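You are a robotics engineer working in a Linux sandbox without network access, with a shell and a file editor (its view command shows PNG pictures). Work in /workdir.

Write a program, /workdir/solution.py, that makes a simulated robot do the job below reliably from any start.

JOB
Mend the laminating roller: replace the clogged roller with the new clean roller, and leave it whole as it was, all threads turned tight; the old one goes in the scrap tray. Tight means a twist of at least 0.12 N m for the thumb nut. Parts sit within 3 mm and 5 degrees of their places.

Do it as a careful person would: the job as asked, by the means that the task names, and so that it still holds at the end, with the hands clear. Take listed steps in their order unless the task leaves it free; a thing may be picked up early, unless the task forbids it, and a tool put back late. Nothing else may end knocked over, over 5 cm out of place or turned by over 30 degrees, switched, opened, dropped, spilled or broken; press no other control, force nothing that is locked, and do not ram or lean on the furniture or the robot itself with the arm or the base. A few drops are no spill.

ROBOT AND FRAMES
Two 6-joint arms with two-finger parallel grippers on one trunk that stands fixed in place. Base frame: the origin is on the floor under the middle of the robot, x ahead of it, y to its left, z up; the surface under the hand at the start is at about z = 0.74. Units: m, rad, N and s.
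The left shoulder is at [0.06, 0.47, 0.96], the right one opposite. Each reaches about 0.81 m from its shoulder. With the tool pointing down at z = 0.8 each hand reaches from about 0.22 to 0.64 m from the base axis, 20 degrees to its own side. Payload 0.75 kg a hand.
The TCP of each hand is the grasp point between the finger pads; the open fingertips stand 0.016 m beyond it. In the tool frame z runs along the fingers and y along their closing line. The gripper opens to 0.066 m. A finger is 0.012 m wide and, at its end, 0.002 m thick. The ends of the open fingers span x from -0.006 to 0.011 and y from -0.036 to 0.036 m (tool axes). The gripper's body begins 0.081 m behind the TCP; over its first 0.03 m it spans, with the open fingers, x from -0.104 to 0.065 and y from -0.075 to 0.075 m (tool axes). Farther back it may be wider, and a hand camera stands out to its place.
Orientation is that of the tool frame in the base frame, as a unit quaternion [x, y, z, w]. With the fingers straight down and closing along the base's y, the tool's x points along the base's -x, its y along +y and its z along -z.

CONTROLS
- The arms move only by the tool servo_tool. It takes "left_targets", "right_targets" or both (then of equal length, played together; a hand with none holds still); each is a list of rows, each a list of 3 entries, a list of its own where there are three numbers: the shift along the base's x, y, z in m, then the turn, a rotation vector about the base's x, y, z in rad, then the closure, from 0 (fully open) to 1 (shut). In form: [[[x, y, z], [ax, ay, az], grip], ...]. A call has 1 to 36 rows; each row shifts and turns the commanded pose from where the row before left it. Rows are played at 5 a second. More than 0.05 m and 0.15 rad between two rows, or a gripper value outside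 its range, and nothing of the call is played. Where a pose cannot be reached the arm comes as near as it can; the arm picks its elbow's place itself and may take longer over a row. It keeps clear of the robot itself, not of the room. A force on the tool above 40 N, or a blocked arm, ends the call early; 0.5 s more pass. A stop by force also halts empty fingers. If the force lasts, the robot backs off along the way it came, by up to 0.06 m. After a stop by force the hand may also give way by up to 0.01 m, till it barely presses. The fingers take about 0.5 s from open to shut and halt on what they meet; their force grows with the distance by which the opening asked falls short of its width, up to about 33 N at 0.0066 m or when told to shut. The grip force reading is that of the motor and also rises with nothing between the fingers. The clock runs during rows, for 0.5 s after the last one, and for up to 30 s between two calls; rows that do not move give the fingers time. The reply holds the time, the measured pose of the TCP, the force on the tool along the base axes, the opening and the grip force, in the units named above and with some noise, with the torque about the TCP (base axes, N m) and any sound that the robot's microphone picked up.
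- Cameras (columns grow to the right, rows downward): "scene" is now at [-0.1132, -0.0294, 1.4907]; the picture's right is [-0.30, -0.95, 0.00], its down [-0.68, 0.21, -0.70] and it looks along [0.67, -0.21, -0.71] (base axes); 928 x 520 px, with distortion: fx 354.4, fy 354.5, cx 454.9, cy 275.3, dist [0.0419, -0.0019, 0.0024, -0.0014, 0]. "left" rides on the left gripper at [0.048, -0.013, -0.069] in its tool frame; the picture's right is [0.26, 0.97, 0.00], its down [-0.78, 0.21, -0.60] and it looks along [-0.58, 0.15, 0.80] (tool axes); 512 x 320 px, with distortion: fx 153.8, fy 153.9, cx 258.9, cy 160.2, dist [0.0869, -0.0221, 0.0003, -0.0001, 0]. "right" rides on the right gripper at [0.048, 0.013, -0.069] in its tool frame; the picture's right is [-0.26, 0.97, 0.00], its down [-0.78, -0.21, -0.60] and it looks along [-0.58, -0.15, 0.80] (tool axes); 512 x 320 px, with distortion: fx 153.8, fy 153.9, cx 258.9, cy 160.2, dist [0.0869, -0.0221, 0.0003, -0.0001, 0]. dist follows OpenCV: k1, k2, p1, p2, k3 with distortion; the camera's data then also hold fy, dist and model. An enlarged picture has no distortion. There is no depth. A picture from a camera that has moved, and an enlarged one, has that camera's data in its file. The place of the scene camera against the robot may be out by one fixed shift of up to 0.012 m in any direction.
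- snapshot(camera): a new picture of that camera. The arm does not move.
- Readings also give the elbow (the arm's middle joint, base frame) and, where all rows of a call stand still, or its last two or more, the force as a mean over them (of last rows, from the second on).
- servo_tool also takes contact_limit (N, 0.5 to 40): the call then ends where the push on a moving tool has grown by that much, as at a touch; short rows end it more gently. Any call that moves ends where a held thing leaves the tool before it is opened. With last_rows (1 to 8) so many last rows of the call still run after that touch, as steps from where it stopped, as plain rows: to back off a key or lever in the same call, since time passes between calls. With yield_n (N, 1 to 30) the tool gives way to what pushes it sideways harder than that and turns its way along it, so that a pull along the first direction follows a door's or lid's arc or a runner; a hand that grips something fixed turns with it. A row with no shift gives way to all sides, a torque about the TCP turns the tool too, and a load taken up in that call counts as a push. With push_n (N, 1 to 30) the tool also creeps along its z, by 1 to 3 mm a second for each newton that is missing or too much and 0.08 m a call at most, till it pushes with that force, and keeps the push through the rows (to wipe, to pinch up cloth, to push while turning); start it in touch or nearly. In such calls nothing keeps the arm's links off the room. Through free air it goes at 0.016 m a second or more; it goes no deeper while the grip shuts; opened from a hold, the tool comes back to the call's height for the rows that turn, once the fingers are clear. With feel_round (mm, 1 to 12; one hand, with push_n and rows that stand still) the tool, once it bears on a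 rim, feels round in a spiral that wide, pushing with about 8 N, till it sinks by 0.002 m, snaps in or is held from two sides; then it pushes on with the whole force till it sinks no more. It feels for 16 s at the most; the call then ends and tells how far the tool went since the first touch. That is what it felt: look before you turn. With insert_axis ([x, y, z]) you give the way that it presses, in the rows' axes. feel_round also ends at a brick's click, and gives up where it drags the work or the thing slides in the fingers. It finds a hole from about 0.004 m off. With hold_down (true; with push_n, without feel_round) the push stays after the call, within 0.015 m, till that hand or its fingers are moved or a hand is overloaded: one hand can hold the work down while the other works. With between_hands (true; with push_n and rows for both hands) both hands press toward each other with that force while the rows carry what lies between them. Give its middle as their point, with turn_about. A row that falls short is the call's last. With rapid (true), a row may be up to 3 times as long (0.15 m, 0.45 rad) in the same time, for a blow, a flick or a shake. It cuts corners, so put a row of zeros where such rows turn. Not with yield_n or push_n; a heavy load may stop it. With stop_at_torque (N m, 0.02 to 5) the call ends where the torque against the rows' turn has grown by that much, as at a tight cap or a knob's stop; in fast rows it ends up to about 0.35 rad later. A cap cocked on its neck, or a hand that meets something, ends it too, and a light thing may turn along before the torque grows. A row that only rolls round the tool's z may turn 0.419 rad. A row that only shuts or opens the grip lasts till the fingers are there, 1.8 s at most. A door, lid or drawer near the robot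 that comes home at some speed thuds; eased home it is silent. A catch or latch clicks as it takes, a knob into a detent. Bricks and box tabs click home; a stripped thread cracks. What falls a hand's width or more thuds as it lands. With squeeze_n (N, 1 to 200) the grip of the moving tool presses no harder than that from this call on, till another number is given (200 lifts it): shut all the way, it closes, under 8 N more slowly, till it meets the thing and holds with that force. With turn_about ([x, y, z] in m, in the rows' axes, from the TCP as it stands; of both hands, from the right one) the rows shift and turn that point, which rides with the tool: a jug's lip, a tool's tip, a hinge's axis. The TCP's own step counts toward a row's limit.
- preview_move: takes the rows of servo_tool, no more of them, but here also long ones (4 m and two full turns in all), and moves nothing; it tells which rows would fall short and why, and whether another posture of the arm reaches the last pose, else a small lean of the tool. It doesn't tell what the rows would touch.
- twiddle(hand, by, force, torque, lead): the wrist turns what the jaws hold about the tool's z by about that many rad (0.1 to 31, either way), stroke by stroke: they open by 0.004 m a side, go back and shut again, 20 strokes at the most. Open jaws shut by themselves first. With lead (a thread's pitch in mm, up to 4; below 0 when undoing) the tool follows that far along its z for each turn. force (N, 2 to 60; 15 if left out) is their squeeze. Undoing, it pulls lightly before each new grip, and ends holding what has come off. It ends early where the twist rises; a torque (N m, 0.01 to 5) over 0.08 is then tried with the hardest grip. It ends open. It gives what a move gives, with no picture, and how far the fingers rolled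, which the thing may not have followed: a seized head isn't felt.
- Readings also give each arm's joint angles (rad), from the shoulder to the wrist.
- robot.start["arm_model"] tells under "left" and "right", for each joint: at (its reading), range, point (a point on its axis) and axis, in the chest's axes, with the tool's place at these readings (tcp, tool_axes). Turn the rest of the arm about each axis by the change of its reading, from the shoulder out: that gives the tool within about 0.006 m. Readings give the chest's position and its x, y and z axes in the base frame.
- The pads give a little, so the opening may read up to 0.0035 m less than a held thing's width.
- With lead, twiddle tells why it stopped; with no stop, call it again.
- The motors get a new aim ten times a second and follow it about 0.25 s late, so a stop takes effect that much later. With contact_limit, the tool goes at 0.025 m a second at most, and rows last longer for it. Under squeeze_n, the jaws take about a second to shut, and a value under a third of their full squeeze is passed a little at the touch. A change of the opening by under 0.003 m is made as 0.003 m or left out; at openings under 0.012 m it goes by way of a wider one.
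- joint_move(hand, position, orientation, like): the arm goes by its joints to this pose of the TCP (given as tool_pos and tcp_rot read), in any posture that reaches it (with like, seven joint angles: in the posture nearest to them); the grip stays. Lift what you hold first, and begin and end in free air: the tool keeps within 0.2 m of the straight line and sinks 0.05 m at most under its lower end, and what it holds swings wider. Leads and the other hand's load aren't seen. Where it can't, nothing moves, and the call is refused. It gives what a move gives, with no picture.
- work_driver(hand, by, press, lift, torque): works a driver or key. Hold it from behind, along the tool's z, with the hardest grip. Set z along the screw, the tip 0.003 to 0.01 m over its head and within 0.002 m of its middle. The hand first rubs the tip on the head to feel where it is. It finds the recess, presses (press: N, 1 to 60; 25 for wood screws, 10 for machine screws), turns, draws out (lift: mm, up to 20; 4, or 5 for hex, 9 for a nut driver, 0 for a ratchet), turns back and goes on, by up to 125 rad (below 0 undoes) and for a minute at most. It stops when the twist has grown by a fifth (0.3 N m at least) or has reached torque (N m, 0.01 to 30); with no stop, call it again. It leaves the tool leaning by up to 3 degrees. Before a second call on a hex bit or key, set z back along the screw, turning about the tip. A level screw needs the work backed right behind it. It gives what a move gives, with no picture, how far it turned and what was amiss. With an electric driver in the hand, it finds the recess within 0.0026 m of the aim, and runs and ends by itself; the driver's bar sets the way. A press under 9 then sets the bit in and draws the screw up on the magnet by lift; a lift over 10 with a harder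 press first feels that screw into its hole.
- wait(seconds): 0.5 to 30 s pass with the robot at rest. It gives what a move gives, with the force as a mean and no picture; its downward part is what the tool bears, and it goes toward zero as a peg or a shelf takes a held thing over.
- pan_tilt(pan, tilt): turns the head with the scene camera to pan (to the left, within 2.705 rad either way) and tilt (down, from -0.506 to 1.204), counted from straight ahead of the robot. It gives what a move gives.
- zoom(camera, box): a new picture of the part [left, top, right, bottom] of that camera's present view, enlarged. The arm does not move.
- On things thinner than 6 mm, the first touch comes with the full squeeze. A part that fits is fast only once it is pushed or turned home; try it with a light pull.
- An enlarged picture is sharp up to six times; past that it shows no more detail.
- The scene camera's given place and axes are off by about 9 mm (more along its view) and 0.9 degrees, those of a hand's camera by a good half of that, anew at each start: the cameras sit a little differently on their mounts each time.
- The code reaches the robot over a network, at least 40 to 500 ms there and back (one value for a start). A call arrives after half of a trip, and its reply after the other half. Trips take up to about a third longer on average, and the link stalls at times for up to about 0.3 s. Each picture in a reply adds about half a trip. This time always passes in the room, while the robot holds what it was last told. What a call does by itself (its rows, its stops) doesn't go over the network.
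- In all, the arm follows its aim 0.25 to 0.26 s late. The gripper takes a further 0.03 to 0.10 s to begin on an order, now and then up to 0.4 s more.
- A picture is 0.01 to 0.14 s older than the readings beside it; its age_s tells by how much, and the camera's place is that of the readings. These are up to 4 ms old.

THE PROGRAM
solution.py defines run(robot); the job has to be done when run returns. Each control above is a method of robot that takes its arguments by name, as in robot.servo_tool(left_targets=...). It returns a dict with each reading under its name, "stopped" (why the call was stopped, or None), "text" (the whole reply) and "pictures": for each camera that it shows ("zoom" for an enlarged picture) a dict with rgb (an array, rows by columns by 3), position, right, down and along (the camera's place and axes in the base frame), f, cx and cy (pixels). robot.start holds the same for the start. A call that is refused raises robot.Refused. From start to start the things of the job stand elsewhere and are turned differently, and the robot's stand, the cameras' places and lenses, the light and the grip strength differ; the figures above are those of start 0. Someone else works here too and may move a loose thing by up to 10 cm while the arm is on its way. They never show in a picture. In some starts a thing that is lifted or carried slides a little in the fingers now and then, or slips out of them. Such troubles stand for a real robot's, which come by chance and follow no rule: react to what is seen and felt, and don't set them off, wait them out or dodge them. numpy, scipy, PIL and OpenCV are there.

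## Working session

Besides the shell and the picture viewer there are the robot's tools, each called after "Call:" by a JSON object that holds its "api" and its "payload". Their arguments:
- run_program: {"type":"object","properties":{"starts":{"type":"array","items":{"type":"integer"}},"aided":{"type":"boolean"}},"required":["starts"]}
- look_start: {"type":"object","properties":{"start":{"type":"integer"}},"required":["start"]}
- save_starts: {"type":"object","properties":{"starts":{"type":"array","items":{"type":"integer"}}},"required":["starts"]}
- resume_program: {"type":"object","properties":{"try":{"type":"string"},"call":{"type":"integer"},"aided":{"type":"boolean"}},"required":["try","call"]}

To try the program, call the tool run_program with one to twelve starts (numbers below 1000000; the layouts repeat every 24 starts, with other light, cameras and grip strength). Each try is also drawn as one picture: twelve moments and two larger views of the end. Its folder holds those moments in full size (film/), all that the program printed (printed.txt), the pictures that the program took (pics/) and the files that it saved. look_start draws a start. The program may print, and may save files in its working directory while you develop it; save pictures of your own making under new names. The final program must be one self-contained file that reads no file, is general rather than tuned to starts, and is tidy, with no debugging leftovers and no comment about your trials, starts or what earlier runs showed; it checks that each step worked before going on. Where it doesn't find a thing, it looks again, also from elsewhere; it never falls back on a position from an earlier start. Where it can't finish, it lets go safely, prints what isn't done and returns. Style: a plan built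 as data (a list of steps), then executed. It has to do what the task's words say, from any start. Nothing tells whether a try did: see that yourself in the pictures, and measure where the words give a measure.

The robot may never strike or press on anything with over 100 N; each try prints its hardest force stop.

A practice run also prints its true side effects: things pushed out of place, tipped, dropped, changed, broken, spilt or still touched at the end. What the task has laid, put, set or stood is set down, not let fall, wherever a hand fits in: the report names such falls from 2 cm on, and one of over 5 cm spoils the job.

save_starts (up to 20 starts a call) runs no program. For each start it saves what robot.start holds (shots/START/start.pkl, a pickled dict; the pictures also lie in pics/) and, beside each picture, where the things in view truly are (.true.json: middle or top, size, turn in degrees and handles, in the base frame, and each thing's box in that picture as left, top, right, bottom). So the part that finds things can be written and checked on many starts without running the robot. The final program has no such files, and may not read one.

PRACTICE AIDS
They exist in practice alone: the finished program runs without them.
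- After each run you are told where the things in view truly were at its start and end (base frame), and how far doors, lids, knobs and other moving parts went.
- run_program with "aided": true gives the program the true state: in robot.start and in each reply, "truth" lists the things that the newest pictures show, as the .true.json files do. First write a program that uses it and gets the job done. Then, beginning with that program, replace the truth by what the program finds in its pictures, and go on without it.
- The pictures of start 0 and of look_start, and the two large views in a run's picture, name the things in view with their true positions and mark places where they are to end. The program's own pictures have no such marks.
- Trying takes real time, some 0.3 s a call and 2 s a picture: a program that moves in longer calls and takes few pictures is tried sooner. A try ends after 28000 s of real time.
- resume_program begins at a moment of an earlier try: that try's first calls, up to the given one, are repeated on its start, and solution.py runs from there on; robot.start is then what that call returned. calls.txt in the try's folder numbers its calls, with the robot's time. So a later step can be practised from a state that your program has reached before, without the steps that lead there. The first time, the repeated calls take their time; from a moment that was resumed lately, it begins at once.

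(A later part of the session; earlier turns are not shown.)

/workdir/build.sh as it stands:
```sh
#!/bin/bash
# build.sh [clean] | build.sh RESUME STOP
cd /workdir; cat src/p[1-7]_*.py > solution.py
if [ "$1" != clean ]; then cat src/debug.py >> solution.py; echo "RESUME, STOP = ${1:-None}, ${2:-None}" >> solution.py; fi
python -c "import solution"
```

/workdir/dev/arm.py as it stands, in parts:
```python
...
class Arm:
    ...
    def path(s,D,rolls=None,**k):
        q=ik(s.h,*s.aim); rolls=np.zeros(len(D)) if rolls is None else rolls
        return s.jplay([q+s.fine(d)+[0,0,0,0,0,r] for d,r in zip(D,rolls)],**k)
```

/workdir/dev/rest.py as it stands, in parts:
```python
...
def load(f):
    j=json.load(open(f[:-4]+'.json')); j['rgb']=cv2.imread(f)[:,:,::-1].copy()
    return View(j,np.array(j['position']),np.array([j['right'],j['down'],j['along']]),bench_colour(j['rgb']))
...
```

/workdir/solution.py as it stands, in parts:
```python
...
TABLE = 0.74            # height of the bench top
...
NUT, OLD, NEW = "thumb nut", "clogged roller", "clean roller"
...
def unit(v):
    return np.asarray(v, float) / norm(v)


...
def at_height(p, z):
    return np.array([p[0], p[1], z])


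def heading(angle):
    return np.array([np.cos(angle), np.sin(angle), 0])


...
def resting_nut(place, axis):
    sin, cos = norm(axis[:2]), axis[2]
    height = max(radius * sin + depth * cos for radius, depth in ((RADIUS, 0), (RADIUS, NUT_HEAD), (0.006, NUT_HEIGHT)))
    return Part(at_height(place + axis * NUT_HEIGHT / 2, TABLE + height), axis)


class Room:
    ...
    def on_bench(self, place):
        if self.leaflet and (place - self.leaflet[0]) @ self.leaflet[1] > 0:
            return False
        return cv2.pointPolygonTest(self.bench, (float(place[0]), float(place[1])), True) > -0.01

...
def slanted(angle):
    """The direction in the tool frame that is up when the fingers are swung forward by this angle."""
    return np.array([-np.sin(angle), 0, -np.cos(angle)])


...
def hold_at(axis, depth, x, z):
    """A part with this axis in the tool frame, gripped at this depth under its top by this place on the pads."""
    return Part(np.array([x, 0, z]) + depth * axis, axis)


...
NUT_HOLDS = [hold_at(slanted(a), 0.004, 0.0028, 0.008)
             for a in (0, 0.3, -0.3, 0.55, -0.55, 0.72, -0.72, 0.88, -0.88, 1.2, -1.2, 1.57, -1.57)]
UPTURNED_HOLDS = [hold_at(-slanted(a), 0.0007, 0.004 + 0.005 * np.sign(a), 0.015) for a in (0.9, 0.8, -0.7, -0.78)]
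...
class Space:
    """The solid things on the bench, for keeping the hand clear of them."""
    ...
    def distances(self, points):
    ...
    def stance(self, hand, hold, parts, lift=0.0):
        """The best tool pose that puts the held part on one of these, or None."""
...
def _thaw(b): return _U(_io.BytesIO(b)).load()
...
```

```bash
cd /workdir && grep -v "settle\|drive_nut\|nudge" runs/033_start83/log.txt | cut -c1-200 | head -150
```

```text
232 609 l run/park [ 330.   470.3 1115.7] F [-0.1, 0.6, 0.1] Mz 0.0 w 0.047  
233 610 r run/park [ 330.9 -471.  1116.1] F [0.6, -0.7, 1.4] Mz 0.03 w 0.048  
#### step 6 screw the thumb nut on and tighten it call 233
  look 1 axle [425.4 -31.4] tray [354.9  90.8] stand [518.6  88.3] {'clogg': [361.0, 93.0, 778.0], 'thumb': [409.0, 2.0, 747.0]}
> grip
235 612 l grip/jaws [ 330.   470.3 1115.7] F [0.9, -0.4, 0.2] Mz 0.02 w 0.047  
236 619 l travel/move [406.6  12.4 919.1] F [0.1, -0.4, -1.1] Mz -0.02 w 0.047  
237 622 l travel/move [408.7  10.5 821.9] F [-1.4, 1.1, -0.5] Mz 0.05 w 0.047  
  rest 1 ['1.23', '1.15', '0.93', '1.22'] (array([-0.8,  0.4,  0. ]), 'tilt 180')
  < grip left thumb nut tilt 0.30 axis [ 0.   0.  57.3] REPLAN score 0.24 q [-49.7  44.6  68.5 -11.1  53.8  46. ] offset [-2.   1.7 -2.6]
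  look 2 axle [425.4 -31.4] tray [356.7  91.7] stand [518.6  88.3] {'clogg': [360.0, 93.0, 778.0], 'thumb?': [409.0, 2.0, 747.0]}
> grip
240 628 l grip/jaws [408.8  10.4 822. ] F [-0.6, 1.0, -0.6] Mz 0.01 w 0.047  
241 630 l travel/move [406.1  11.9 814.9] F [-1.9, 1.5, -1.1] Mz -0.01 w 0.047  
  rest 2 ['1.23', '1.16', '0.96', '1.24'] (array([-2.5,  0.3, -5.8]), 'tilt 180')
243 635 l grip/move [407.9   5.  790.8] F [-1.1, 3.3, 0.2] Mz 0.0 w 0.047  
> sight
  fit 3 ('brass',) off [-0.2  0.1  0.3] top [11.7 -0.2 46. ] axis [13.8 -0.4 55.6] foot [ 8.3 -0.1 32.4] agree 0.83
  < sight [407.8   2.5 743.4] lean [-2.1 -0.1  0. ]
245 637 l grip/move [407.2   2.4 767.6] F [-3.3, 3.3, -0.5] Mz -0.01 w 0.047  
> sight
  fit 4 ('brass',) off [ 0.1  0.3 -0.3] top [ 7.6  0.9 22.7] axis [14.5  0.  55.4] foot [4.1 0.9 9.2] agree 0.68
  < sight [408.2   3.  743.6] lean [-2.1 -0.1  0. ]
248 641 l grip/jaws [408.7   0.7 762.6] F [-1.1, 1.9, 0.6] Mz 0.07 w 0.0224  
  < grip left thumb nut tilt -2.84 axis [ -0.   -0.  -57.3] ok score 0.22 q [-50.4  52.1  66.2 -11.6  48.8  46.3] offset [-2.   1.7  3.6]
249 643 l pick/move [409.4   0.4 810.5] F [2.6, -2.9, -1.2] Mz 0.03 w 0.0224  
250 646 l travel/move [407.7   2.4 929.3] F [-0.6, 0.3, -1.5] Mz 0.0 w 0.0224  
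251 650 l travel/move [326.2 -24.7 934.7] F [0.2, -0.9, -1.2] Mz -0.03 w 0.0224  
252 653 l travel/move [323.3 -21.  821.9] F [-0.6, 2.9, -0.1] Mz 0.01 w 0.0224  
  look 3 axle [425.4 -31.4] tray [356.7  91.7] stand [518.6  88.3] {'clogg?': [360.0, 93.0, 778.0]}
254 657 l travel/move [325.2 -24.6 823.9] F [1.7, -3.7, -0.2] Mz -0.03 w 0.0224  
255 659 l place/move [328.5 -28.7 772.5] F [-1.1, 0.6, -0.4] Mz 0.05 w 0.0224  
> lower
256 660 l lower/move [327.9 -31.2 769.9] F [1.1, -0.3, -1.6] Mz 0.01 w 0.0224  
257 662 l lower/move [327.9 -30.5 767. ] F [1.1, -1.5, -0.2] Mz 0.0 w 0.0224  
258 664 l lower/move [327.9 -30.2 763.6] F [-1.3, 1.8, -0.9] Mz 0.07 w 0.0224  
259 665 l lower/move [328.8 -31.3 763.7] F [0.1, -0.4, -0.3] Mz 0.09 w 0.0224  
260 667 l lower/move [329.4 -32.5 763.5] F [-1.2, 1.8, 2.7] Mz 0.02 w 0.0223  
261 668 l lower/move [328.7 -31.5 763.5] F [1.7, -3.1, 1.2] Mz 0.05 w 0.0223  
  < lower above 1.7
262 670 l let_go/jaws [328.8 -30.7 763.6] F [1.2, -0.4, 0.0] Mz -0.04 w 0.0473  
263 672 l let_go/move [323.7 -25.1 828.6] F [0.8, -0.5, 0.0] Mz 0.08 w 0.0473  
  look 4 axle [425.4 -31.4] tray [356.7  91.7] stand [518.6  88.3] {'clogg?': [360.0, 93.0, 778.0], 'thumb?': [330.0, -30.0, 747.0]}
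> grip
265 675 l grip/jaws [323.8 -25.3 828.8] F [0.5, 0.1, -0.4] Mz 0.08 w 0.0473  
266 678 l travel/move [322.5 -22.5 926.9] F [-0.8, 1.7, -1.0] Mz -0.02 w 0.0473  
267 683 l travel/move [307.5 -29.3 930. ] F [-1.2, 4.1, -1.2] Mz 0.0 w 0.0473  
268 685 l travel/move [308.2 -31.6 833.5] F [0.4, -3.4, -0.2] Mz 0.01 w 0.0473  
  rest 5 ['1.17', '1.08', '1.13', '1.20'] (array([ 3.3, -4.2, -2.5]), 'tilt 180')
270 690 l grip/move [313.2 -31.1 790.7] F [0.2, -1.6, -1.1] Mz -0.06 w 0.0473  
> sight
  fit 6 ('brass',) off [-0.8  0.4 -0.1] top [14.7 -1.4 45.2] axis [28.6  0.1 49.6] foot [ 7.7 -1.4 33. ] agree 0.73
  < sight [324.4 -32.1 744.5] lean [-2.1 -0.1  0. ]
272 692 l grip/move [321.5 -31.5 770.9] F [-1.3, 0.7, -1.4] Mz 0.02 w 0.0473  
> sight
  fit 7 ('brass',) off [-0.7  0.4  0.3] top [10.6 -0.2 24.2] axis [28.8  0.5 49.6] foot [ 3.6 -0.4 12.1] agree 0.73
  < sight [325.  -31.7 744.7] lean [-2.1 -0.1  0. ]
278 700 l grip/jaws [324.1 -31.2 764.4] F [-0.2, 2.6, -0.2] Mz -0.06 w 0.0223  
  < grip left thumb nut tilt -2.59 axis [ -0.   -0.  -57.3] ok score 0.27 q [-73.1  52.8  70.2  41.   54.9 -96.4] offset [-2.   1.7  4.7]
279 702 l pick/move [323.4 -29.6 811.6] F [1.4, -2.2, -0.7] Mz 0.01 w 0.0223  
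280 705 l travel/move [330.3 -40.6 830.3] F [1.3, -3.1, -1.4] Mz -0.01 w 0.0223  
  look 5 axle [425.4 -31.4] tray [356.7  91.7] stand [518.6  88.3] {'clogg?': [360.0, 93.0, 778.0]}
282 710 l travel/move [329.5 -37.4 927.7] F [-0.9, 1.3, -1.7] Mz -0.03 w 0.0223  
283 715 l travel/move [ 267.9 -127.9  931.1] F [0.7, 0.1, -0.8] Mz 0.05 w 0.0223  
284 718 l travel/move [ 267.7 -126.8  833.4] F [-2.0, 3.3, -0.1] Mz -0.02 w 0.0223  
  look 6 axle [425.4 -31.4] tray [356.7  91.7] stand [518.6  88.3] {'clogg?': [360.0, 93.0, 778.0]}
286 722 l travel/move [ 269.9 -108.7  829.6] F [-0.2, -2.9, -1.3] Mz 0.06 w 0.0223  
287 724 l place/move [ 268.  -125.7  774.9] F [-0.6, -0.4, -0.9] Mz -0.03 w 0.0223  
> lower
288 725 l lower/move [ 267.4 -127.8  770.8] F [-0.5, 2.2, -1.1] Mz -0.02 w 0.0223  
289 727 l lower/move [ 268.1 -128.6  768.5] F [0.0, 1.6, -0.8] Mz -0.05 w 0.0223  
290 729 l lower/move [ 267.7 -129.1  764.7] F [0.1, -2.0, -0.2] Mz 0.02 w 0.0223  
291 730 l lower/move [ 268.1 -130.   764.1] F [0.6, -2.2, -1.3] Mz 0.03 w 0.0223  
292 732 l lower/move [ 267.9 -130.8  763.5] F [-0.8, 1.0, 0.2] Mz 0.01 w 0.0223  
293 734 l lower/move [ 268.4 -130.1  763.6] F [0.6, -1.9, -1.3] Mz -0.04 w 0.0223  
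  < lower above -0.4
294 735 l let_go/jaws [ 267.5 -130.3  763.6] F [1.6, -1.0, -0.6] Mz 0.03 w 0.0473  
295 738 l let_go/move [ 266.7 -112.4  834. ] F [2.1, -4.3, 0.0] Mz 0.01 w 0.0473  
  look 7 axle [425.4 -31.4] tray [356.7  91.7] stand [518.6  88.3] {'clogg?': [360.0, 93.0, 778.0], 'thumb?': [270.0, -130.0, 747.0]}
> grip
297 742 l travel/move [ 267.5 -113.4  928.5] F [1.9, -5.1, 0.3] Mz -0.07 w 0.0473  
298 749 l travel/move [ 326.   468.7 1119.2] F [-0.5, 0.0, -1.2] Mz -0.02 w 0.0473  
299 751 l travel/move [ 330.1  470.4 1120. ] F [-0.2, 0.3, -1.7] Mz 0.0 w 0.0473  
300 752 l park/park [ 330.2  468.5 1118.9] F [-0.3, -1.7, 2.0] Mz 0.07 w 0.0473  
301 753 r grip/jaws [ 329.8 -470.  1115.9] F [-0.5, -0.3, -0.5] Mz 0.02 w 0.048  
302 759 r travel/move [266.3 -91.  924.5] F [-1.7, -4.1, -1.3] Mz -0.02 w 0.048  
303 762 r travel/move [272.5 -93.2 818.8] F [0.7, 0.0, -0.8] Mz 0.01 w 0.048  
  rest 8 ['1.24', '1.13', '0.90', '1.23'] (array([2. , 4.3, 4.2]), 'tilt 180')
305 766 r grip/move [ 266.3 -111.   783.3] F [1.2, 1.2, -0.8] Mz 0.02 w 0.048  
> sight
  fit 9 ('brass',) off [-0.2  0.5  0.7] top [-12.2   1.3  46.2] axis [-38.5  -2.2  42.4] foot [-2.8  1.9 35.9] agree 0.88
  < sight [ 265.2 -134.7  741.8] lean [-3.6  0.3  0. ]
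307 769 r grip/move [ 265.4 -121.2  760.4] F [1.6, 1.7, -1.1] Mz 0.02 w 0.048  
> sight
  fit 10 ('brass',) off [-0.1  0.3  0. ] top [-3.7  0.7 22.7] axis [-39.6  -0.6  41.5] foot [ 6.   0.9 12.5] agree 0.80
  < sight [ 264.7 -134.5  741.7] lean [-3.6  0.3  0. ]
310 772 r grip/jaws [ 263.4 -126.4  754.4] F [-0.4, 0.5, -0.3] Mz -0.02 w 0.0224  
  < grip right thumb nut tilt 2.36 axis [ -0.   -0.  -57.3] ok score 0.28 q [ 66.3  55.8  70.6 -13.9  94.4 -21.3] offset [0.  0.  1.7]
311 774 r pick/move [ 263.1 -126.7  806.6] F [-0.6, -1.4, -1.5] Mz -0.03 w 0.0224  
312 777 r travel/move [ 263.1 -127.4  929.5] F [-0.5, -1.2, -1.1] Mz 0.05 w 0.0224  
313 784 r travel/move [316.8 -50.1 932. ] F [0.7, 1.8, -0.1] Mz 0.01 w 0.0224  
314 786 r travel/move [316.1 -51.1 825.6] F [-0.7, -1.9, -0.6] Mz 0.02 w 0.0224  
  look 8 axle [425.4 -31.4] tray [356.7  91.7] stand [518.6  88.3] {'clogg': [361.0, 94.0, 778.0]}
316 790 r travel/move [315.8 -48.5 828.5] F [-0.8, -2.2, -0.5] Mz 0.0 w 0.0224  
317 792 r place/move [346.4 -52.6 774.6] F [-0.1, 0.4, -0.6] Mz -0.02 w 0.0224  
> lower
318 794 r lower/move [344.  -47.8 769.6] F [-0.1, -1.0, -1.2] Mz -0.01 w 0.0224  
319 795 r lower/move [343.6 -48.3 765.2] F [0.7, -1.3, -0.6] Mz 0.02 w 0.0224  
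320 797 r lower/move [343.3 -47.6 761.4] F [-0.3, -0.4, -0.3] Mz 0.05 w 0.0224  
321 799 r lower/move [343.9 -48.4 759.1] F [0.4, 1.0, -0.9] Mz -0.02 w 0.0224  
322 800 r lower/move [344.  -46.3 757.6] F [2.0, 3.3, -0.5] Mz 0.04 w 0.0224  
323 802 r lower/move [344.2 -46.6 757.5] F [0.3, -0.7, 1.4] Mz 0.04 w 0.0224  
324 804 r lower/move [344.9 -45.7 757.5] F [-0.5, -1.7, 4.0] Mz -0.03 w 0.0224  
325 805 r lower/move [344.6 -45.8 757.7] F [0.4, 1.2, 0.0] Mz -0.06 w 0.0224  
  < lower above -6.3
326 807 r let_go/jaws [344.4 -45.8 757.5] F [0.2, 0.0, 0.0] Mz 0.08 w 0.0475  
327 809 r let_go/move [312.9 -43.2 820.6] F [0.7, 0.5, -1.1] Mz 0.04 w 0.0475  
  look 9 axle [425.4 -31.4] tray [356.7  91.7] stand [518.6  88.3] {'clogg': [361.0, 93.0, 778.0], 'thumb?': [350.0, -50.0, 752.0]}
> grip
329 812 r grip/jaws [313.  -43.3 820.7] F [0.1, 0.4, -1.1] Mz -0.02 w 0.0475  
330 814 r travel/move [312.6 -46.  928.1] F [0.1, 1.0, -1.8] Mz -0.02 w 0.0475  
331 818 r travel/move [358.8 -53.9 930.5] F [2.2, 1.3, 1.0] Mz 0.04 w 0.0475  
332 821 r travel/move [354.4 -53.6 819.5] F [1.3, 1.6, -0.2] Mz -0.03 w 0.0475  
  rest 11 ['0.72', '0.93', '1.04', '0.75'] (array([-3.1, 14.5,  2. ]), 'tilt 90')
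334 826 r grip/move [357.2 -39.6 787.9] F [-2.2, -1.3, 0.9] Mz -0.08 w 0.0475  
> sight
  fit 12 ('brass',) off [0.3 0.1 0.3] top [-2.9 -0.5 34.2] axis [-57.2  -0.7  -3.3] foot [11.1 -0.3 35. ] agree 0.63
  < sight [359.8 -35.2 754. ] lean [-3.6  0.3  0. ]
336 829 r grip/move [362.1 -34.6 765.1] F [2.0, 2.8, -1.1] Mz 0.06 w 0.0475  
> sight
  fit 13 ('brass',) off [ 0.7  0.6 -1.2] top [ 3.1 -1.6  9.9] axis [-57.3  -0.6  -2. ] foot [17.  -1.4 10.4] agree 0.58
  < sight [359.1 -34.7 755.1] lean [-3.6  0.3  0. ]
339 832 r grip/jaws [357.8 -36.4 763. ] F [1.0, 2.0, -0.6] Mz 0.1 w 0.0228  
  < grip right thumb nut tilt 1.57 axis [57.3  0.   0. ] ok score -0.18 q [51.9 45.1 79.7 12.6 49.1 43.6] offset [0.  0.  2.6]
340 834 r pick/move [357.4 -36.5 811.3] F [0.5, 1.5, -1.7] Mz 0.08 w 0.0228  
341 838 r travel/move [357.1 -36.7 931.3] F [-0.8, -0.7, -0.7] Mz -0.01 w 0.0228  
342 845 r travel/move [324.3 -47.6 931.2] F [-0.2, -0.9, -2.2] Mz 0.02 w 0.0228  
343 848 r travel/move [325.  -47.7 813.6] F [-0.8, -2.1, -0.9] Mz -0.01 w 0.0228  
  look 10 axle [425.4 -31.4] tray [356.7  91.7] stand [517.4  89.1] {'clogg': [361.0, 93.0, 778.0]}
345 853 r travel/move [325.7 -47.2 928.6] F [-0.1, -1.2, -1.0] Mz 0.02 w 0.0227  
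346 857 r travel/move [311.  -84.7 933.4] F [0.3, -0.8, -1.0] Mz 0.01 w 0.0227  
347 860 r travel/move [309.  -83.1 812.3] F [1.6, 1.5, -0.8] Mz 0.01 w 0.0227  
  look 11 axle [425.4 -31.4] tray [357.6  90.2] stand [517.4  89.1] {'clogg': [361.0, 93.0, 778.0]}
349 863 r travel/move [311.7 -84.2 812.9] F [2.8, 2.3, -0.5] Mz 0.01 w 0.0227  
350 865 r place/move [308.4 -83.3 773.8] F [-0.3, -0.6, -1.7] Mz 0.03 w 0.0227  
> lower
351 867 r lower/move [311.4 -84.6 768.5] F [0.4, 1.1, -1.0] Mz -0.02 w 0.0227  
352 868 r lower/move [311.3 -84.2 767.1] F [-0.2, 0.9, -0.8] Mz 0.0 w 0.0227  
353 870 r lower/move [311.3 -84.  765.2] F [-0.4, -0.3, 0.5] Mz 0.03 w 0.0227  
354 872 r lower/move [310.9 -84.5 762.3] F [0.6, 0.0, -0.7] Mz 0.06 w 0.0227  
```

View /workdir/runs/033_start83/film.png

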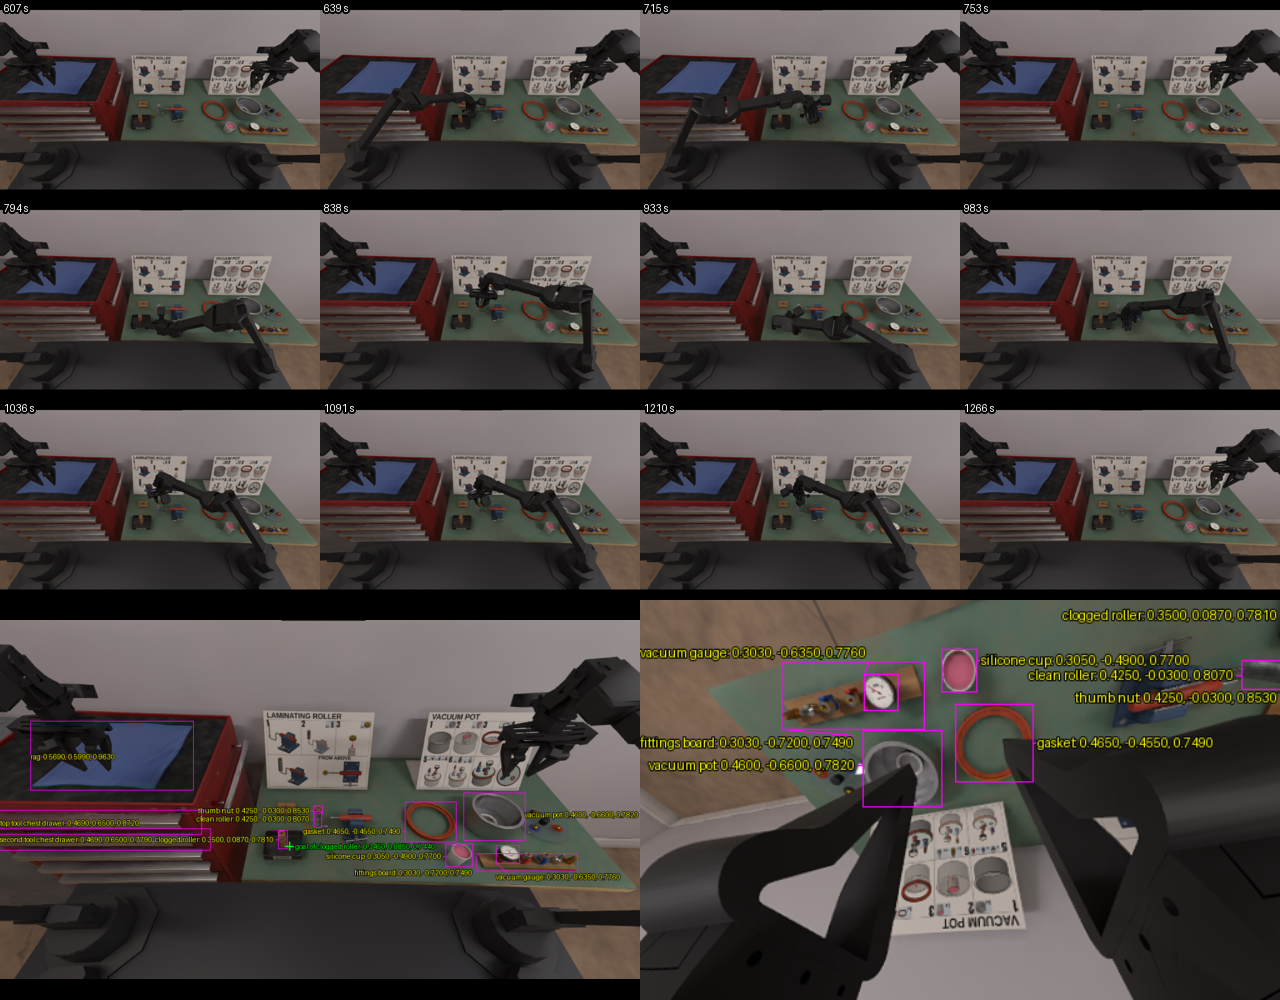

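```bash
cd /workdir && grep -v "settle\|drive_nut\|nudge" runs/033_start83/log.txt | cut -c1-200 | sed -n 151,330p | grep -v "lower/move\|travel/move"
```

```text
  < lower above -0.7
357 877 r let_go/jaws [310.5 -84.8 762.3] F [1.8, 0.8, -0.9] Mz 0.0 w 0.0477  
358 879 r let_go/move [309.5 -86.6 812.4] F [-1.2, -1.0, -0.2] Mz 0.06 w 0.0477  
  look 12 axle [425.4 -31.4] tray [357.6  90.2] stand [517.4  89.1] {'clogg': [361.0, 93.0, 778.0], 'thumb?': [310.0, -90.0, 752.0]}
> grip
360 882 r grip/jaws [309.7 -86.3 812.7] F [-0.5, -0.8, 0.1] Mz 0.06 w 0.0477  
  rest 14 ['0.72', '0.87', '1.09', '0.72'] (array([-2.5,  7.4,  5.2]), 'tilt 90')
365 896 r grip/move [301.5 -72.3 777.2] F [0.0, -0.2, -0.5] Mz 0.04 w 0.0477  
> sight
  fit 15 ('brass',) off [ 0.2  1.2 -1.3] top [-9.2  3.5 28.5] axis [-44.6  -0.6 -36. ] foot [ 1.7  3.7 37.3] agree 0.74
  < sight [302.1 -83.7 749.2] lean [-3.6  0.3  0. ]
367 898 r grip/move [300.7 -77.2 760.5] F [3.3, 5.7, -1.8] Mz 0.06 w 0.0477  
> sight
  fit 16 ('brass',) off [-0.1  0.  -0.2] top [-2.3  0.4 12.7] axis [-45.2  -0.7 -35.2] foot [ 8.8  0.5 21.3] agree 0.73
  < sight [302.1 -83.4 749.3] lean [-3.6  0.3  0. ]
381 916 r grip/jaws [301.5 -78.8 756.4] F [-0.7, -1.9, 15.4] Mz 0.01 w 0.0223  
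  < grip right thumb nut tilt 0.88 axis [ 0.  57.3  0. ] ok score -0.21 q [ 66.3  60.6  57.  -18.8  94.6 -18.1] offset [ 0.   0.  -2.9]
382 918 r pick/move [294.5 -89.2 783.8] F [2.4, 6.3, -1.9] Mz -0.02 w 0.0223  
  look 13 axle [425.4 -31.4] tray [357.6  90.2] stand [516.3  89. ] {'clogg?': [361.0, 93.0, 778.0]}
389 938 r place/move [310.2 -87.3 765.7] F [-0.9, 0.2, -1.6] Mz 0.02 w 0.0223  
> lower
  < lower above 1.4
396 950 r let_go/jaws [306.6 -82.2 755.5] F [1.0, 5.1, -1.7] Mz 0.0 w 0.0473  
397 952 r let_go/move [292.1 -51.6 818.5] F [0.1, 1.6, -0.5] Mz -0.02 w 0.0473  
  look 14 axle [425.4 -31.4] tray [357.6  90.2] stand [516.3  89. ] {'clogg?': [361.0, 93.0, 778.0], 'thumb?': [310.0, -90.0, 747.0]}
> grip
399 957 r grip/jaws [292.2 -51.6 818.6] F [0.5, 2.3, -0.7] Mz -0.01 w 0.0473  
  rest 17 ['1.23', '1.04', '0.81', '0.92'] (array([-5.4, -2.6, -6.4]), 'tilt 0')
405 976 r grip/move [311.8 -83.3 783.4] F [0.4, -0.5, -0.9] Mz 0.0 w 0.0473  
> sight
  fit 18 ('brass',) off [-0.2  0.3 -0. ] top [ 0.9 -0.6 25.9] axis [  0.6  -1.  -57.3] foot [ 0.7 -0.4 39.9] agree 0.86
  < sight [312.3 -84.3 757.5] lean [-3.6  0.3  0. ]
407 978 r grip/move [312.4 -82.5 764.5] F [0.5, -0.8, -0.4] Mz 0.02 w 0.0473  
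> sight
  fit 19 ('brass',) off [-0.5 -0.1  0.7] top [1.2 0.  7.7] axis [  1.2  -1.3 -57.3] foot [ 0.9  0.4 21.7] agree 0.85
  < sight [312.4 -83.8 756.8] lean [-3.6  0.3  0. ]
411 983 r grip/jaws [312.6 -79.6 762.4] F [0.7, 0.5, -0.2] Mz 0.11 w 0.0225  
  < grip right thumb nut tilt 0.00 axis [ 0.   0.  57.3] ok score 1.41 q [ 55.5  38.8  91.7   5.   49.1 -37.9] offset [0.  0.  2.8]
412 985 r pick/move [312.  -79.7 809.8] F [0.9, 1.3, -2.1] Mz 0.01 w 0.0225  
  fit 20 ('brass',) off [1.1 0.1 0.7] top [3.9 0.1 4.7] axis [ -1.7   0.5 -57.3] foot [ 4.3  0.  18.7] agree 0.89
  fit 21 ('brass',) off [-1.5 -0.3  2.3] top [ 2.4 -0.2  7. ] axis [ -1.9   1.2 -57.3] foot [ 2.9 -0.5 21. ] agree 0.98
418 999 r feed/move [427.1 -34.3 887.3] F [5.6, 4.9, 0.7] Mz 0.05 w 0.0225  
> feel_down
  < feel_down aim [423.3 -32.1 882.1] touch [0.8 1.1 2.4] end [0.8 1.1 2.4]
431 1017 r nut_catches/roll [423.4 -31.7 878.9] F [-0.4, 0.5, 0.9] Mz 0.06 w 0.0225  
432 1018 r nut_catches/push [422.4 -32.9 881.8] F [-4.4, -5.5, -1.5] Mz 0.05 w 0.0225  
433 1020 r nut_is_fast/push [422.5 -32.7 894.5] F [-2.5, -2.7, -1.4] Mz 0.06 w 0.0225  
434 1022 r nut_is_fast/push [423.2 -32.1 913.9] F [-6.0, -7.9, -1.9] Mz 0.04 w 0.0225  
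435 1025 r nut_catches/roll [423.8 -31.8 910.5] F [0.4, 1.9, 0.2] Mz -0.01 w 0.0225  
436 1027 r feed/move [423.  -33.2 891. ] F [2.0, 2.1, 0.3] Mz -0.06 w 0.0225  
  fit 22 ('brass',) off [ 0.4 -0.  -0.6] top [ 2.8 -0.2  6.4] axis [  0.2   0.2 -57.3] foot [ 2.7 -0.2 20.4] agree 0.97
438 1029 r feed/move [420.2 -31.9 883.1] F [-1.2, -2.6, -1.3] Mz -0.03 w 0.0225  
> feel_down
  < feel_down aim [422.3 -32.9 881.4] touch [-1.5  0.2 -5.6] end [-1.6  0.1 -7.3]
452 1047 r nut_catches/roll [423.7 -34.4 873.6] F [0.9, 0.8, 5.0] Mz 0.09 w 0.0223  
453 1049 r nut_catches/push [423.5 -34.5 873.7] F [-2.6, -3.0, -3.4] Mz 0.07 w 0.0223  
454 1050 r nut_is_fast/push [423.3 -34.5 874.1] F [-4.2, -3.9, -18.1] Mz 0.05 w 0.0223  
455 1052 r nut_is_fast/push [423.7 -34.4 873.8] F [4.3, 4.7, 3.5] Mz 0.08 w 0.0223  
##   fed thumb nut hops 2 foot-tip [-1.1 -0.5 -7.6]
456 1054 r regrip_nut/jaws [423.9 -34.4 874. ] F [-2.1, -1.7, -1.7] Mz 0.06 w 0.0363  
457 1057 r regrip_nut/roll [424.4 -34.4 871.9] F [0.6, 0.6, -1.7] Mz -0.05 w 0.0363  
> sight
  fit 23 ('brass',) off [-0.9 -0.3  1.4] top [-0.5 -3.   5.8] axis [  0.2   0.9 -57.3] foot [-0.5 -3.3 19.8] agree 0.84
  < sight [423.1 -31.7 866. ] lean [-3.6  0.3  0. ]
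463 1064 r regrip_nut/jaws [422.2 -32.1 869.8] F [2.1, 2.3, -0.7] Mz 0.1 w 0.0223  
485 1083 r regrip_nut/jaws [423.4 -33.5 870.7] F [-3.3, -3.9, -0.8] Mz 0.06 w 0.0363  
486 1086 r regrip_nut/roll [424.3 -33.1 868.7] F [1.6, 1.3, -0.6] Mz -0.04 w 0.0363  
> sight
  fit 24 ('brass',) off [-0.2 -0.1  0.8] top [-0.9 -1.8  3.4] axis [  0.2  -0.1 -57.3] foot [-1.  -1.8 17.4] agree 0.85
  < sight [422.9 -31.6 865.3] lean [-3.6  0.3  0. ]
490 1091 r regrip_nut/jaws [421.7 -32.5 869.9] F [1.6, 3.0, -0.4] Mz 0.05 w 0.0224  
512 1110 r regrip_nut/jaws [423.4 -33.6 869.4] F [0.7, 0.7, -0.8] Mz 0.06 w 0.0363  
513 1114 r regrip_nut/roll [423.1 -33.2 869.4] F [0.5, 0.0, 0.2] Mz -0.08 w 0.0363  
> sight
  fit 25 ('brass',) off [-0.1 -0.1  0.8] top [ 0.2 -1.7  5. ] axis [  0.   -0.3 -57.3] foot [ 0.2 -1.6 19. ] agree 0.83
  < sight [422.8 -31.5 864.4] lean [-3.6  0.3  0. ]
517 1118 r regrip_nut/jaws [422.8 -32.2 869.3] F [3.6, 3.7, 0.7] Mz 0.07 w 0.0225  
539 1138 r regrip_nut/jaws [422.5 -33.7 866.5] F [5.2, 6.4, -0.4] Mz 0.08 w 0.0363  
540 1141 r regrip_nut/roll [422.4 -32.5 869. ] F [3.2, 3.8, 0.0] Mz -0.05 w 0.0363  
> sight
  fit 26 ('brass',) off [0.  0.1 0.9] top [ 0.7 -0.6  5.5] axis [ -0.1  -0.8 -57.3] foot [ 0.7 -0.4 19.5] agree 0.82
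  < sight [422.9 -31.6 863.5] lean [-3.6  0.3  0. ]
547 1150 r regrip_nut/jaws [422.7 -32.2 867.6] F [2.5, 1.9, 0.6] Mz 0.02 w 0.0227  
569 1170 r regrip_nut/jaws [423.3 -32.9 867.4] F [-0.1, -1.1, -0.3] Mz 0.04 w 0.0364  
570 1173 r regrip_nut/roll [423.1 -33.3 867.5] F [-1.1, -0.5, -1.0] Mz -0.05 w 0.0364  
> sight
  fit 27 ('brass',) off [ 0.  -0.1  0.8] top [ 0.2 -1.7  4.8] axis [ -0.1  -0.5 -57.3] foot [ 0.3 -1.6 18.8] agree 0.85
  < sight [422.8 -31.6 862.7] lean [-3.6  0.3  0. ]
574 1178 r regrip_nut/jaws [422.3 -32.2 866.1] F [1.2, 1.3, -0.6] Mz 0.06 w 0.0227  
596 1197 r regrip_nut/jaws [423.1 -33.5 866.7] F [-0.7, -1.2, 0.3] Mz 0.05 w 0.0364  
597 1200 r regrip_nut/roll [421.8 -33.4 865.3] F [-1.1, -3.4, -0.7] Mz -0.02 w 0.0364  
> sight
  fit 28 ('brass',) off [-0.1  0.2  0.9] top [ 1.4 -1.2  3.5] axis [ -0.1  -0.2 -57.3] foot [ 1.5 -1.2 17.5] agree 0.83
  < sight [422.8 -31.8 861.8] lean [-3.6  0.3  0. ]
600 1204 r regrip_nut/jaws [422.8 -32.2 866.3] F [2.5, 2.6, 0.2] Mz 0.09 w 0.0228  
622 1224 r regrip_nut/jaws [423.2 -33.4 867.5] F [-4.0, -3.9, -0.8] Mz 0.04 w 0.0365  
623 1227 r regrip_nut/roll [422.1 -31.4 867.2] F [3.5, 3.6, 0.0] Mz -0.04 w 0.0365  
> sight
  fit 29 ('brass',) off [ 0.1 -0.   0.8] top [0.5 0.6 6.2] axis [  0.3  -0.6 -57.3] foot [ 0.5  0.8 20.2] agree 0.79
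  < sight [422.9 -31.7 861. ] lean [-3.6  0.3  0. ]
628 1232 r regrip_nut/jaws [422.1 -32.6 865.5] F [4.7, 4.9, 2.0] Mz 0.09 w 0.0228  
636 1240 r regrip_nut/jaws [421.3 -31.9 866. ] F [-1.4, -1.9, -1.4] Mz 0.05 w 0.0358  
637 1241 r regrip_nut/roll [421.2 -30.8 868.2] F [-1.4, -2.2, -0.3] Mz -0.09 w 0.0358  
> sight
  fit 30 ('brass',) off [ 0.1  0.1 -0. ] top [1.2 1.6 7.2] axis [  0.4  -0.6 -57.3] foot [ 1.2  1.8 21.2] agree 0.77
  < sight [423.  -31.9 861. ] lean [-3.6  0.3  0. ]
641 1246 r regrip_nut/jaws [421.7 -32.6 866. ] F [-3.2, -5.1, -0.5] Mz 0.05 w 0.0223  
644 1249 r let_go/jaws [421.9 -31.7 865.9] F [0.5, 0.3, 0.4] Mz 0.08 w 0.0473  
645 1251 r let_go/move [423.1 -31.3 912.3] F [0.1, -1.5, -1.1] Mz 0.03 w 0.0473  
#### step 7 clear the hands and check the work call 645
650 1266 r park/park [ 330.1 -470.8 1117.1] F [0.5, -0.5, 0.0] Mz 0.07 w 0.0473  
  look 15 axle [425.4 -31.4] tray [350.3  84.9] stand [518.6  88.3] {'clogg': [357.0, 87.0, 778.0]}
## DONE calls 651 sim 1266 real 1019
```

```bash
cd /workdir && ./build.sh "('028_start93',6,NUT)" None
```

```text
(no output)
```

Call:
{"api": "resume_program", "payload": {"try": "028_start93", "call": 309}}

```text
start 93: the program ran to its end; ended at 593 s after 23 calls; force stops 0; side effects: none; picture: runs/034_start93/film.png
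truly, at the start (base frame, m): clean roller middle [0.516, 0.1, 0.777], turned 91.0 degrees; thumb nut middle [0.425, 0.07, 0.853], turned -90.0 degrees; clogged roller middle [0.425, 0.07, 0.807], turned -90.0 degrees; scrap top [0.35, 0.19, 0.744], turned -90.0 degrees; scrap tray middle [0.35, 0.19, 0.756], turned -90.0 degrees; roller stand middle [0.515, 0.19, 0.755], turned -90.0 degrees; silicone cup middle [0.305, -0.39, 0.77], turned -90.0 degrees; gasket middle [0.465, -0.355, 0.749], turned -90.0 degrees; roller leaflet middle [0.708, -0.022, 0.873], turned -95.0 degrees
truly, at the end (base frame, m): clean roller middle [0.425, 0.07, 0.807], turned 100.0 degrees; thumb nut middle [0.499, 0.074, 0.752], turned 33.0 degrees; clogged roller middle [0.359, 0.183, 0.781], turned 25.0 degrees; scrap top [0.351, 0.19, 0.744], turned -90.0 degrees; vacuum gauge middle [0.303, -0.535, 0.776], turned -90.0 degrees; silicone cup middle [0.305, -0.39, 0.77], turned -90.0 degrees; rag middle [0.569, 0.699, 0.963], its own corners [[0.403, 0.868, 0.964], [0.401, 0.545, 0.963], [0.724, 0.536, 0.964], [0.726, 0.86, 0.963]], 100% lying open; vacuum pot middle [0.46, -0.56, 0.782], turned -90.0 degrees; top tool chest drawer middle [0.469, 0.75, 0.872], slid to 0.0 (shut 0.0, open 0.375); fittings board middle [0.303, -0.62, 0.749], turned -90.0 degrees; gasket middle [0.465, -0.355, 0.749], turned -90.0 degrees
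truly, parts that move: top tool chest drawer slides from 0 (shut) to 375 (open) mm: 0 at the start, 0 to 0 on the way, 0 at the end
TROUBLE in screw_nut_on call 240 : no hand can get at the thumb nut
TROUBLE in screw_nut_on call 247 : no hand can get at the thumb nut
TROUBLE in screw_nut_on call 248 : no hand can get at the thumb nut
TROUBLE in screw_nut_on call 249 : no hand can get at the thumb nut
TROUBLE in screw_nut_on call 250 : no hand can get at the thumb nut
NOT DONE screw the thumb nut on and tighten it
```

```bash
cd /workdir && cat runs/034_start93/log.txt | cut -c1-220; cat > /tmp/t2.py <<'E'
import sys,pickle; sys.path.insert(0,'/workdir')
import solution as S
from solution import *
d=pickle.load(open('runs/034_start93/step6.pkl','rb')); job=S._thaw(d['job'])
room=job.room
print(room.leaflet, room.handle)
for ax in (Z, heading(0), heading(1.57), heading(3.14), heading(-1.57)):
  room.parts[NUT]=resting_nut(np.array([.499,.074,0]),ax)
  sp=Space(room,without=[NUT])
  for arm in job.arms:
    print(ax, arm.hand, [(lambda st: st and '%.2f'%st.score)(sp.stance(arm.hand,h,[room.parts[NUT]])) for h in NUT_HOLDS])
E
python /tmp/t2.py
```

```text
228 552 l run/park [ 331.8  471.1 1114.9] F [3.9, 0.2, 1.6] Mz -0.01 w 0.0476  
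229 553 r run/park [ 330.2 -470.  1115.4] F [1.2, -0.3, -0.2] Mz -0.01 w 0.0479  
#### step 6 screw the thumb nut on and tighten it call 229
  look 1 axle [425.3  73.5] tray [354.1 194.7] stand [516.  195.5] {'clogg': [362.0, 189.0, 778.0]}
  look 2 axle [425.3  73.5] tray [353.2 194.6] stand [516.  195.5] {'clogg': [362.0, 189.0, 778.0]}
  look 3 axle [425.3  73.5] tray [353.2 194.6] stand [ 298.6 -503.5] {'clogg?': [362.0, 189.0, 778.0]}
233 560 l travel/move [ 352.4  206.3 1015.4] F [-1.7, 1.8, -2.3] Mz 0.0 w 0.0476  
234 561 l travel/move [ 356.4  207.1 1022.9] F [1.7, -1.6, 1.3] Mz -0.01 w 0.0476  
  look 4 axle [425.3  73.5] tray [353.2 194.6] stand [503.1 194.9] {'clogg?': [362.0, 189.0, 778.0], 'thumb': [491.0, 77.0, 747.0]}
> grip
236 564 l grip/jaws [ 356.1  206.9 1023. ] F [0.2, 0.3, -0.6] Mz 0.04 w 0.0476  
237 571 l travel/move [505.1 105.3 922.3] F [3.3, -0.9, -0.5] Mz -0.01 w 0.0476  
238 573 l travel/move [504.2  98.8 830.7] F [-1.7, 1.3, -0.7] Mz -0.02 w 0.0476  
  rest 1 ['0.72', '0.73', '1.08', '0.72'] (array([  0.5, -10.7,  -1.1]), 'tilt 90')
  < grip left thumb nut tilt -0.55 axis [ 0.   0.  57.3] REPLAN score 0.54 q [-28.8  53.3  55.  -35.5  72.9 -85.1] offset [3.1 0.7 4.8]
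  look 5 axle [425.3  73.5] tray [353.2 194.6] stand [516.  195.5] {'clogg': [362.0, 189.0, 778.0], 'thumb?': [491.0, 77.0, 752.0]}
## TROUBLE in screw_nut_on call 240 : no hand can get at the thumb nut
241 578 l let_go/jaws [505.1  98.5 830.4] F [2.6, -1.5, -0.7] Mz -0.08 w 0.0476  
242 580 l let_go/move [513.  117.2 895.8] F [-0.1, 0.1, -0.4] Mz -0.01 w 0.0476  
243 582 l travel/move [512.3 117.9 931.5] F [-4.6, 1.8, -1.8] Mz -0.02 w 0.0476  
244 588 l travel/move [ 326.8  469.2 1125.4] F [-1.7, -0.7, -1.1] Mz 0.06 w 0.0476  
245 590 l travel/move [ 332.9  470.1 1116.4] F [0.3, -0.7, -2.0] Mz 0.04 w 0.0476  
246 590 l park/park [ 332.   470.7 1115. ] F [2.8, -0.2, 2.2] Mz -0.06 w 0.0476  
  look 6 axle [425.3  73.5] tray [352.2 195.3] stand [515.9 195.5] {'clogg': [362.0, 189.0, 778.0], 'thumb?': [491.0, 77.0, 752.0]}
## TROUBLE in screw_nut_on call 247 : no hand can get at the thumb nut
  look 7 axle [425.3  73.5] tray [352.3 195.2] stand [516.  195.5] {'clogg': [362.0, 189.0, 778.0], 'thumb?': [491.0, 77.0, 752.0]}
## TROUBLE in screw_nut_on call 248 : no hand can get at the thumb nut
  look 8 axle [425.3  73.5] tray [353.2 194.6] stand [516.  195.5] {'clogg': [362.0, 189.0, 778.0], 'thumb?': [491.0, 77.0, 752.0]}
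## TROUBLE in screw_nut_on call 249 : no hand can get at the thumb nut
  look 9 axle [425.3  73.5] tray [352.3 195.2] stand [516.  195.5] {'clogg': [362.0, 189.0, 778.0], 'thumb?': [491.0, 77.0, 752.0]}
## TROUBLE in screw_nut_on call 250 : no hand can get at the thumb nut
## NOT DONE screw the thumb nut on and tighten it
(array([0.6, 0.1, 0.7]), array([ 1. , -0.1,  0. ])) -1.53
[0. 0. 1.] left ['-0.16', '-0.00', '0.37', '-0.11', '0.55', '-0.41', '0.08', None, None, None, None, None, None]
[0. 0. 1.] right [None, None, None, None, None, None, None, None, None, None, None, None, None]
[1. 0. 0.] left [None, None, None, None, None, None, None, None, None, None, None, None, None]
[1. 0. 0.] right [None, None, None, None, None, None, None, None, None, None, None, None, None]
[0. 1. 0.] left [None, None, None, None, None, None, None, '0.31', '0.22', None, None, None, None]
[0. 1. 0.] right [None, None, None, None, None, None, None, None, None, None, None, None, None]
[-1.  0.  0.] left [None, None, None, None, None, None, None, None, None, None, None, None, None]
[-1.  0.  0.] right [None, None, None, None, None, None, None, None, None, None, None, None, None]
[ 0. -1.  0.] left [None, None, None, None, None, None, None, None, None, None, None, None, None]
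[ 0. -1.  0.] right [None, None, None, None, None, None, None, None, None, None, None, None, None]
```

```bash
cd /workdir && cat > /tmp/t2.py <<'E'
import sys,pickle; sys.path.insert(0,'/workdir')
import solution as S
from solution import *
rng=np.random.default_rng(0)
import glob
A=NUT_HOLDS
B=[hold_at(slanted(s*a), 0.004, 0.0028, 0.008) for a in (1.9,2.2) for s in (1,-1)]
tot=dict(up=[],rimA=[],rimB=[],down=[],lean=[])
for f in sorted(glob.glob('runs/027_start*/step6.pkl'))[:10]:
    job=S._thaw(pickle.load(open(f,'rb'))['job']); room=job.room
    sp=Space(room,without=[NUT])
    row=[]
    for k in range(8):
        while True:
            p=room.axle+np.r_[rng.normal(size=2)*.055,0]
            if sp.distances(at_height(p,TABLE+.005)[None])[0]>.013 and room.on_bench(p): break
        ok=lambda part,H: any(sp.stance(a.hand,h,[part]) for h in H for a in job.arms)
        y=heading(rng.uniform(0,6.28))
        rim=resting_nut(p,y)
        a=ok(rim,A); tot['rimA'].append(a); tot['rimB'].append(a or ok(rim,B))
        tot['up'].append(ok(resting_nut(p,Z),A)); tot['down'].append(ok(resting_nut(p,-Z),UPTURNED_HOLDS)); tot['lean'].append(ok(resting_nut(p,unit(y+Z)),A+B))
    print(f, room.axle, {k:sum(v[-8:]) for k,v in tot.items()},flush=True)
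print({k:np.mean(v) for k,v in tot.items()})
E
time python /tmp/t2.py
```

```text
runs/027_start50/step6.pkl [0.4 0.1 0. ] {'up': 6, 'rimA': 2, 'rimB': 2, 'down': 6, 'lean': 3}
runs/027_start52/step6.pkl [0.4 0.1 0. ] {'up': 7, 'rimA': 4, 'rimB': 5, 'down': 7, 'lean': 5}
runs/027_start54/step6.pkl [ 0.5 -0.1  0. ] {'up': 5, 'rimA': 2, 'rimB': 2, 'down': 5, 'lean': 2}
runs/027_start55/step6.pkl [ 0.4 -0.1  0. ] {'up': 6, 'rimA': 2, 'rimB': 2, 'down': 6, 'lean': 4}
runs/027_start57/step6.pkl [ 0.4 -0.   0. ] {'up': 4, 'rimA': 1, 'rimB': 2, 'down': 4, 'lean': 3}
runs/027_start58/step6.pkl [ 0.4 -0.1  0. ] {'up': 8, 'rimA': 3, 'rimB': 3, 'down': 8, 'lean': 3}
runs/027_start64/step6.pkl [ 0.4 -0.1  0. ] {'up': 7, 'rimA': 6, 'rimB': 7, 'down': 7, 'lean': 5}
runs/027_start67/step6.pkl [ 0.5 -0.1  0. ] {'up': 7, 'rimA': 4, 'rimB': 4, 'down': 7, 'lean': 5}
runs/027_start68/step6.pkl [0.4 0.1 0. ] {'up': 4, 'rimA': 2, 'rimB': 3, 'down': 4, 'lean': 2}
runs/027_start70/step6.pkl [ 0.5 -0.1  0. ] {'up': 2, 'rimA': 1, 'rimB': 1, 'down': 2, 'lean': 1}
{'up': np.float64(0.7), 'rimA': np.float64(0.3375), 'rimB': np.float64(0.3875), 'down': np.float64(0.7), 'lean': np.float64(0.4125)}
real	0m29.741s
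user	0m29.457s
sys	0m0.305s
```

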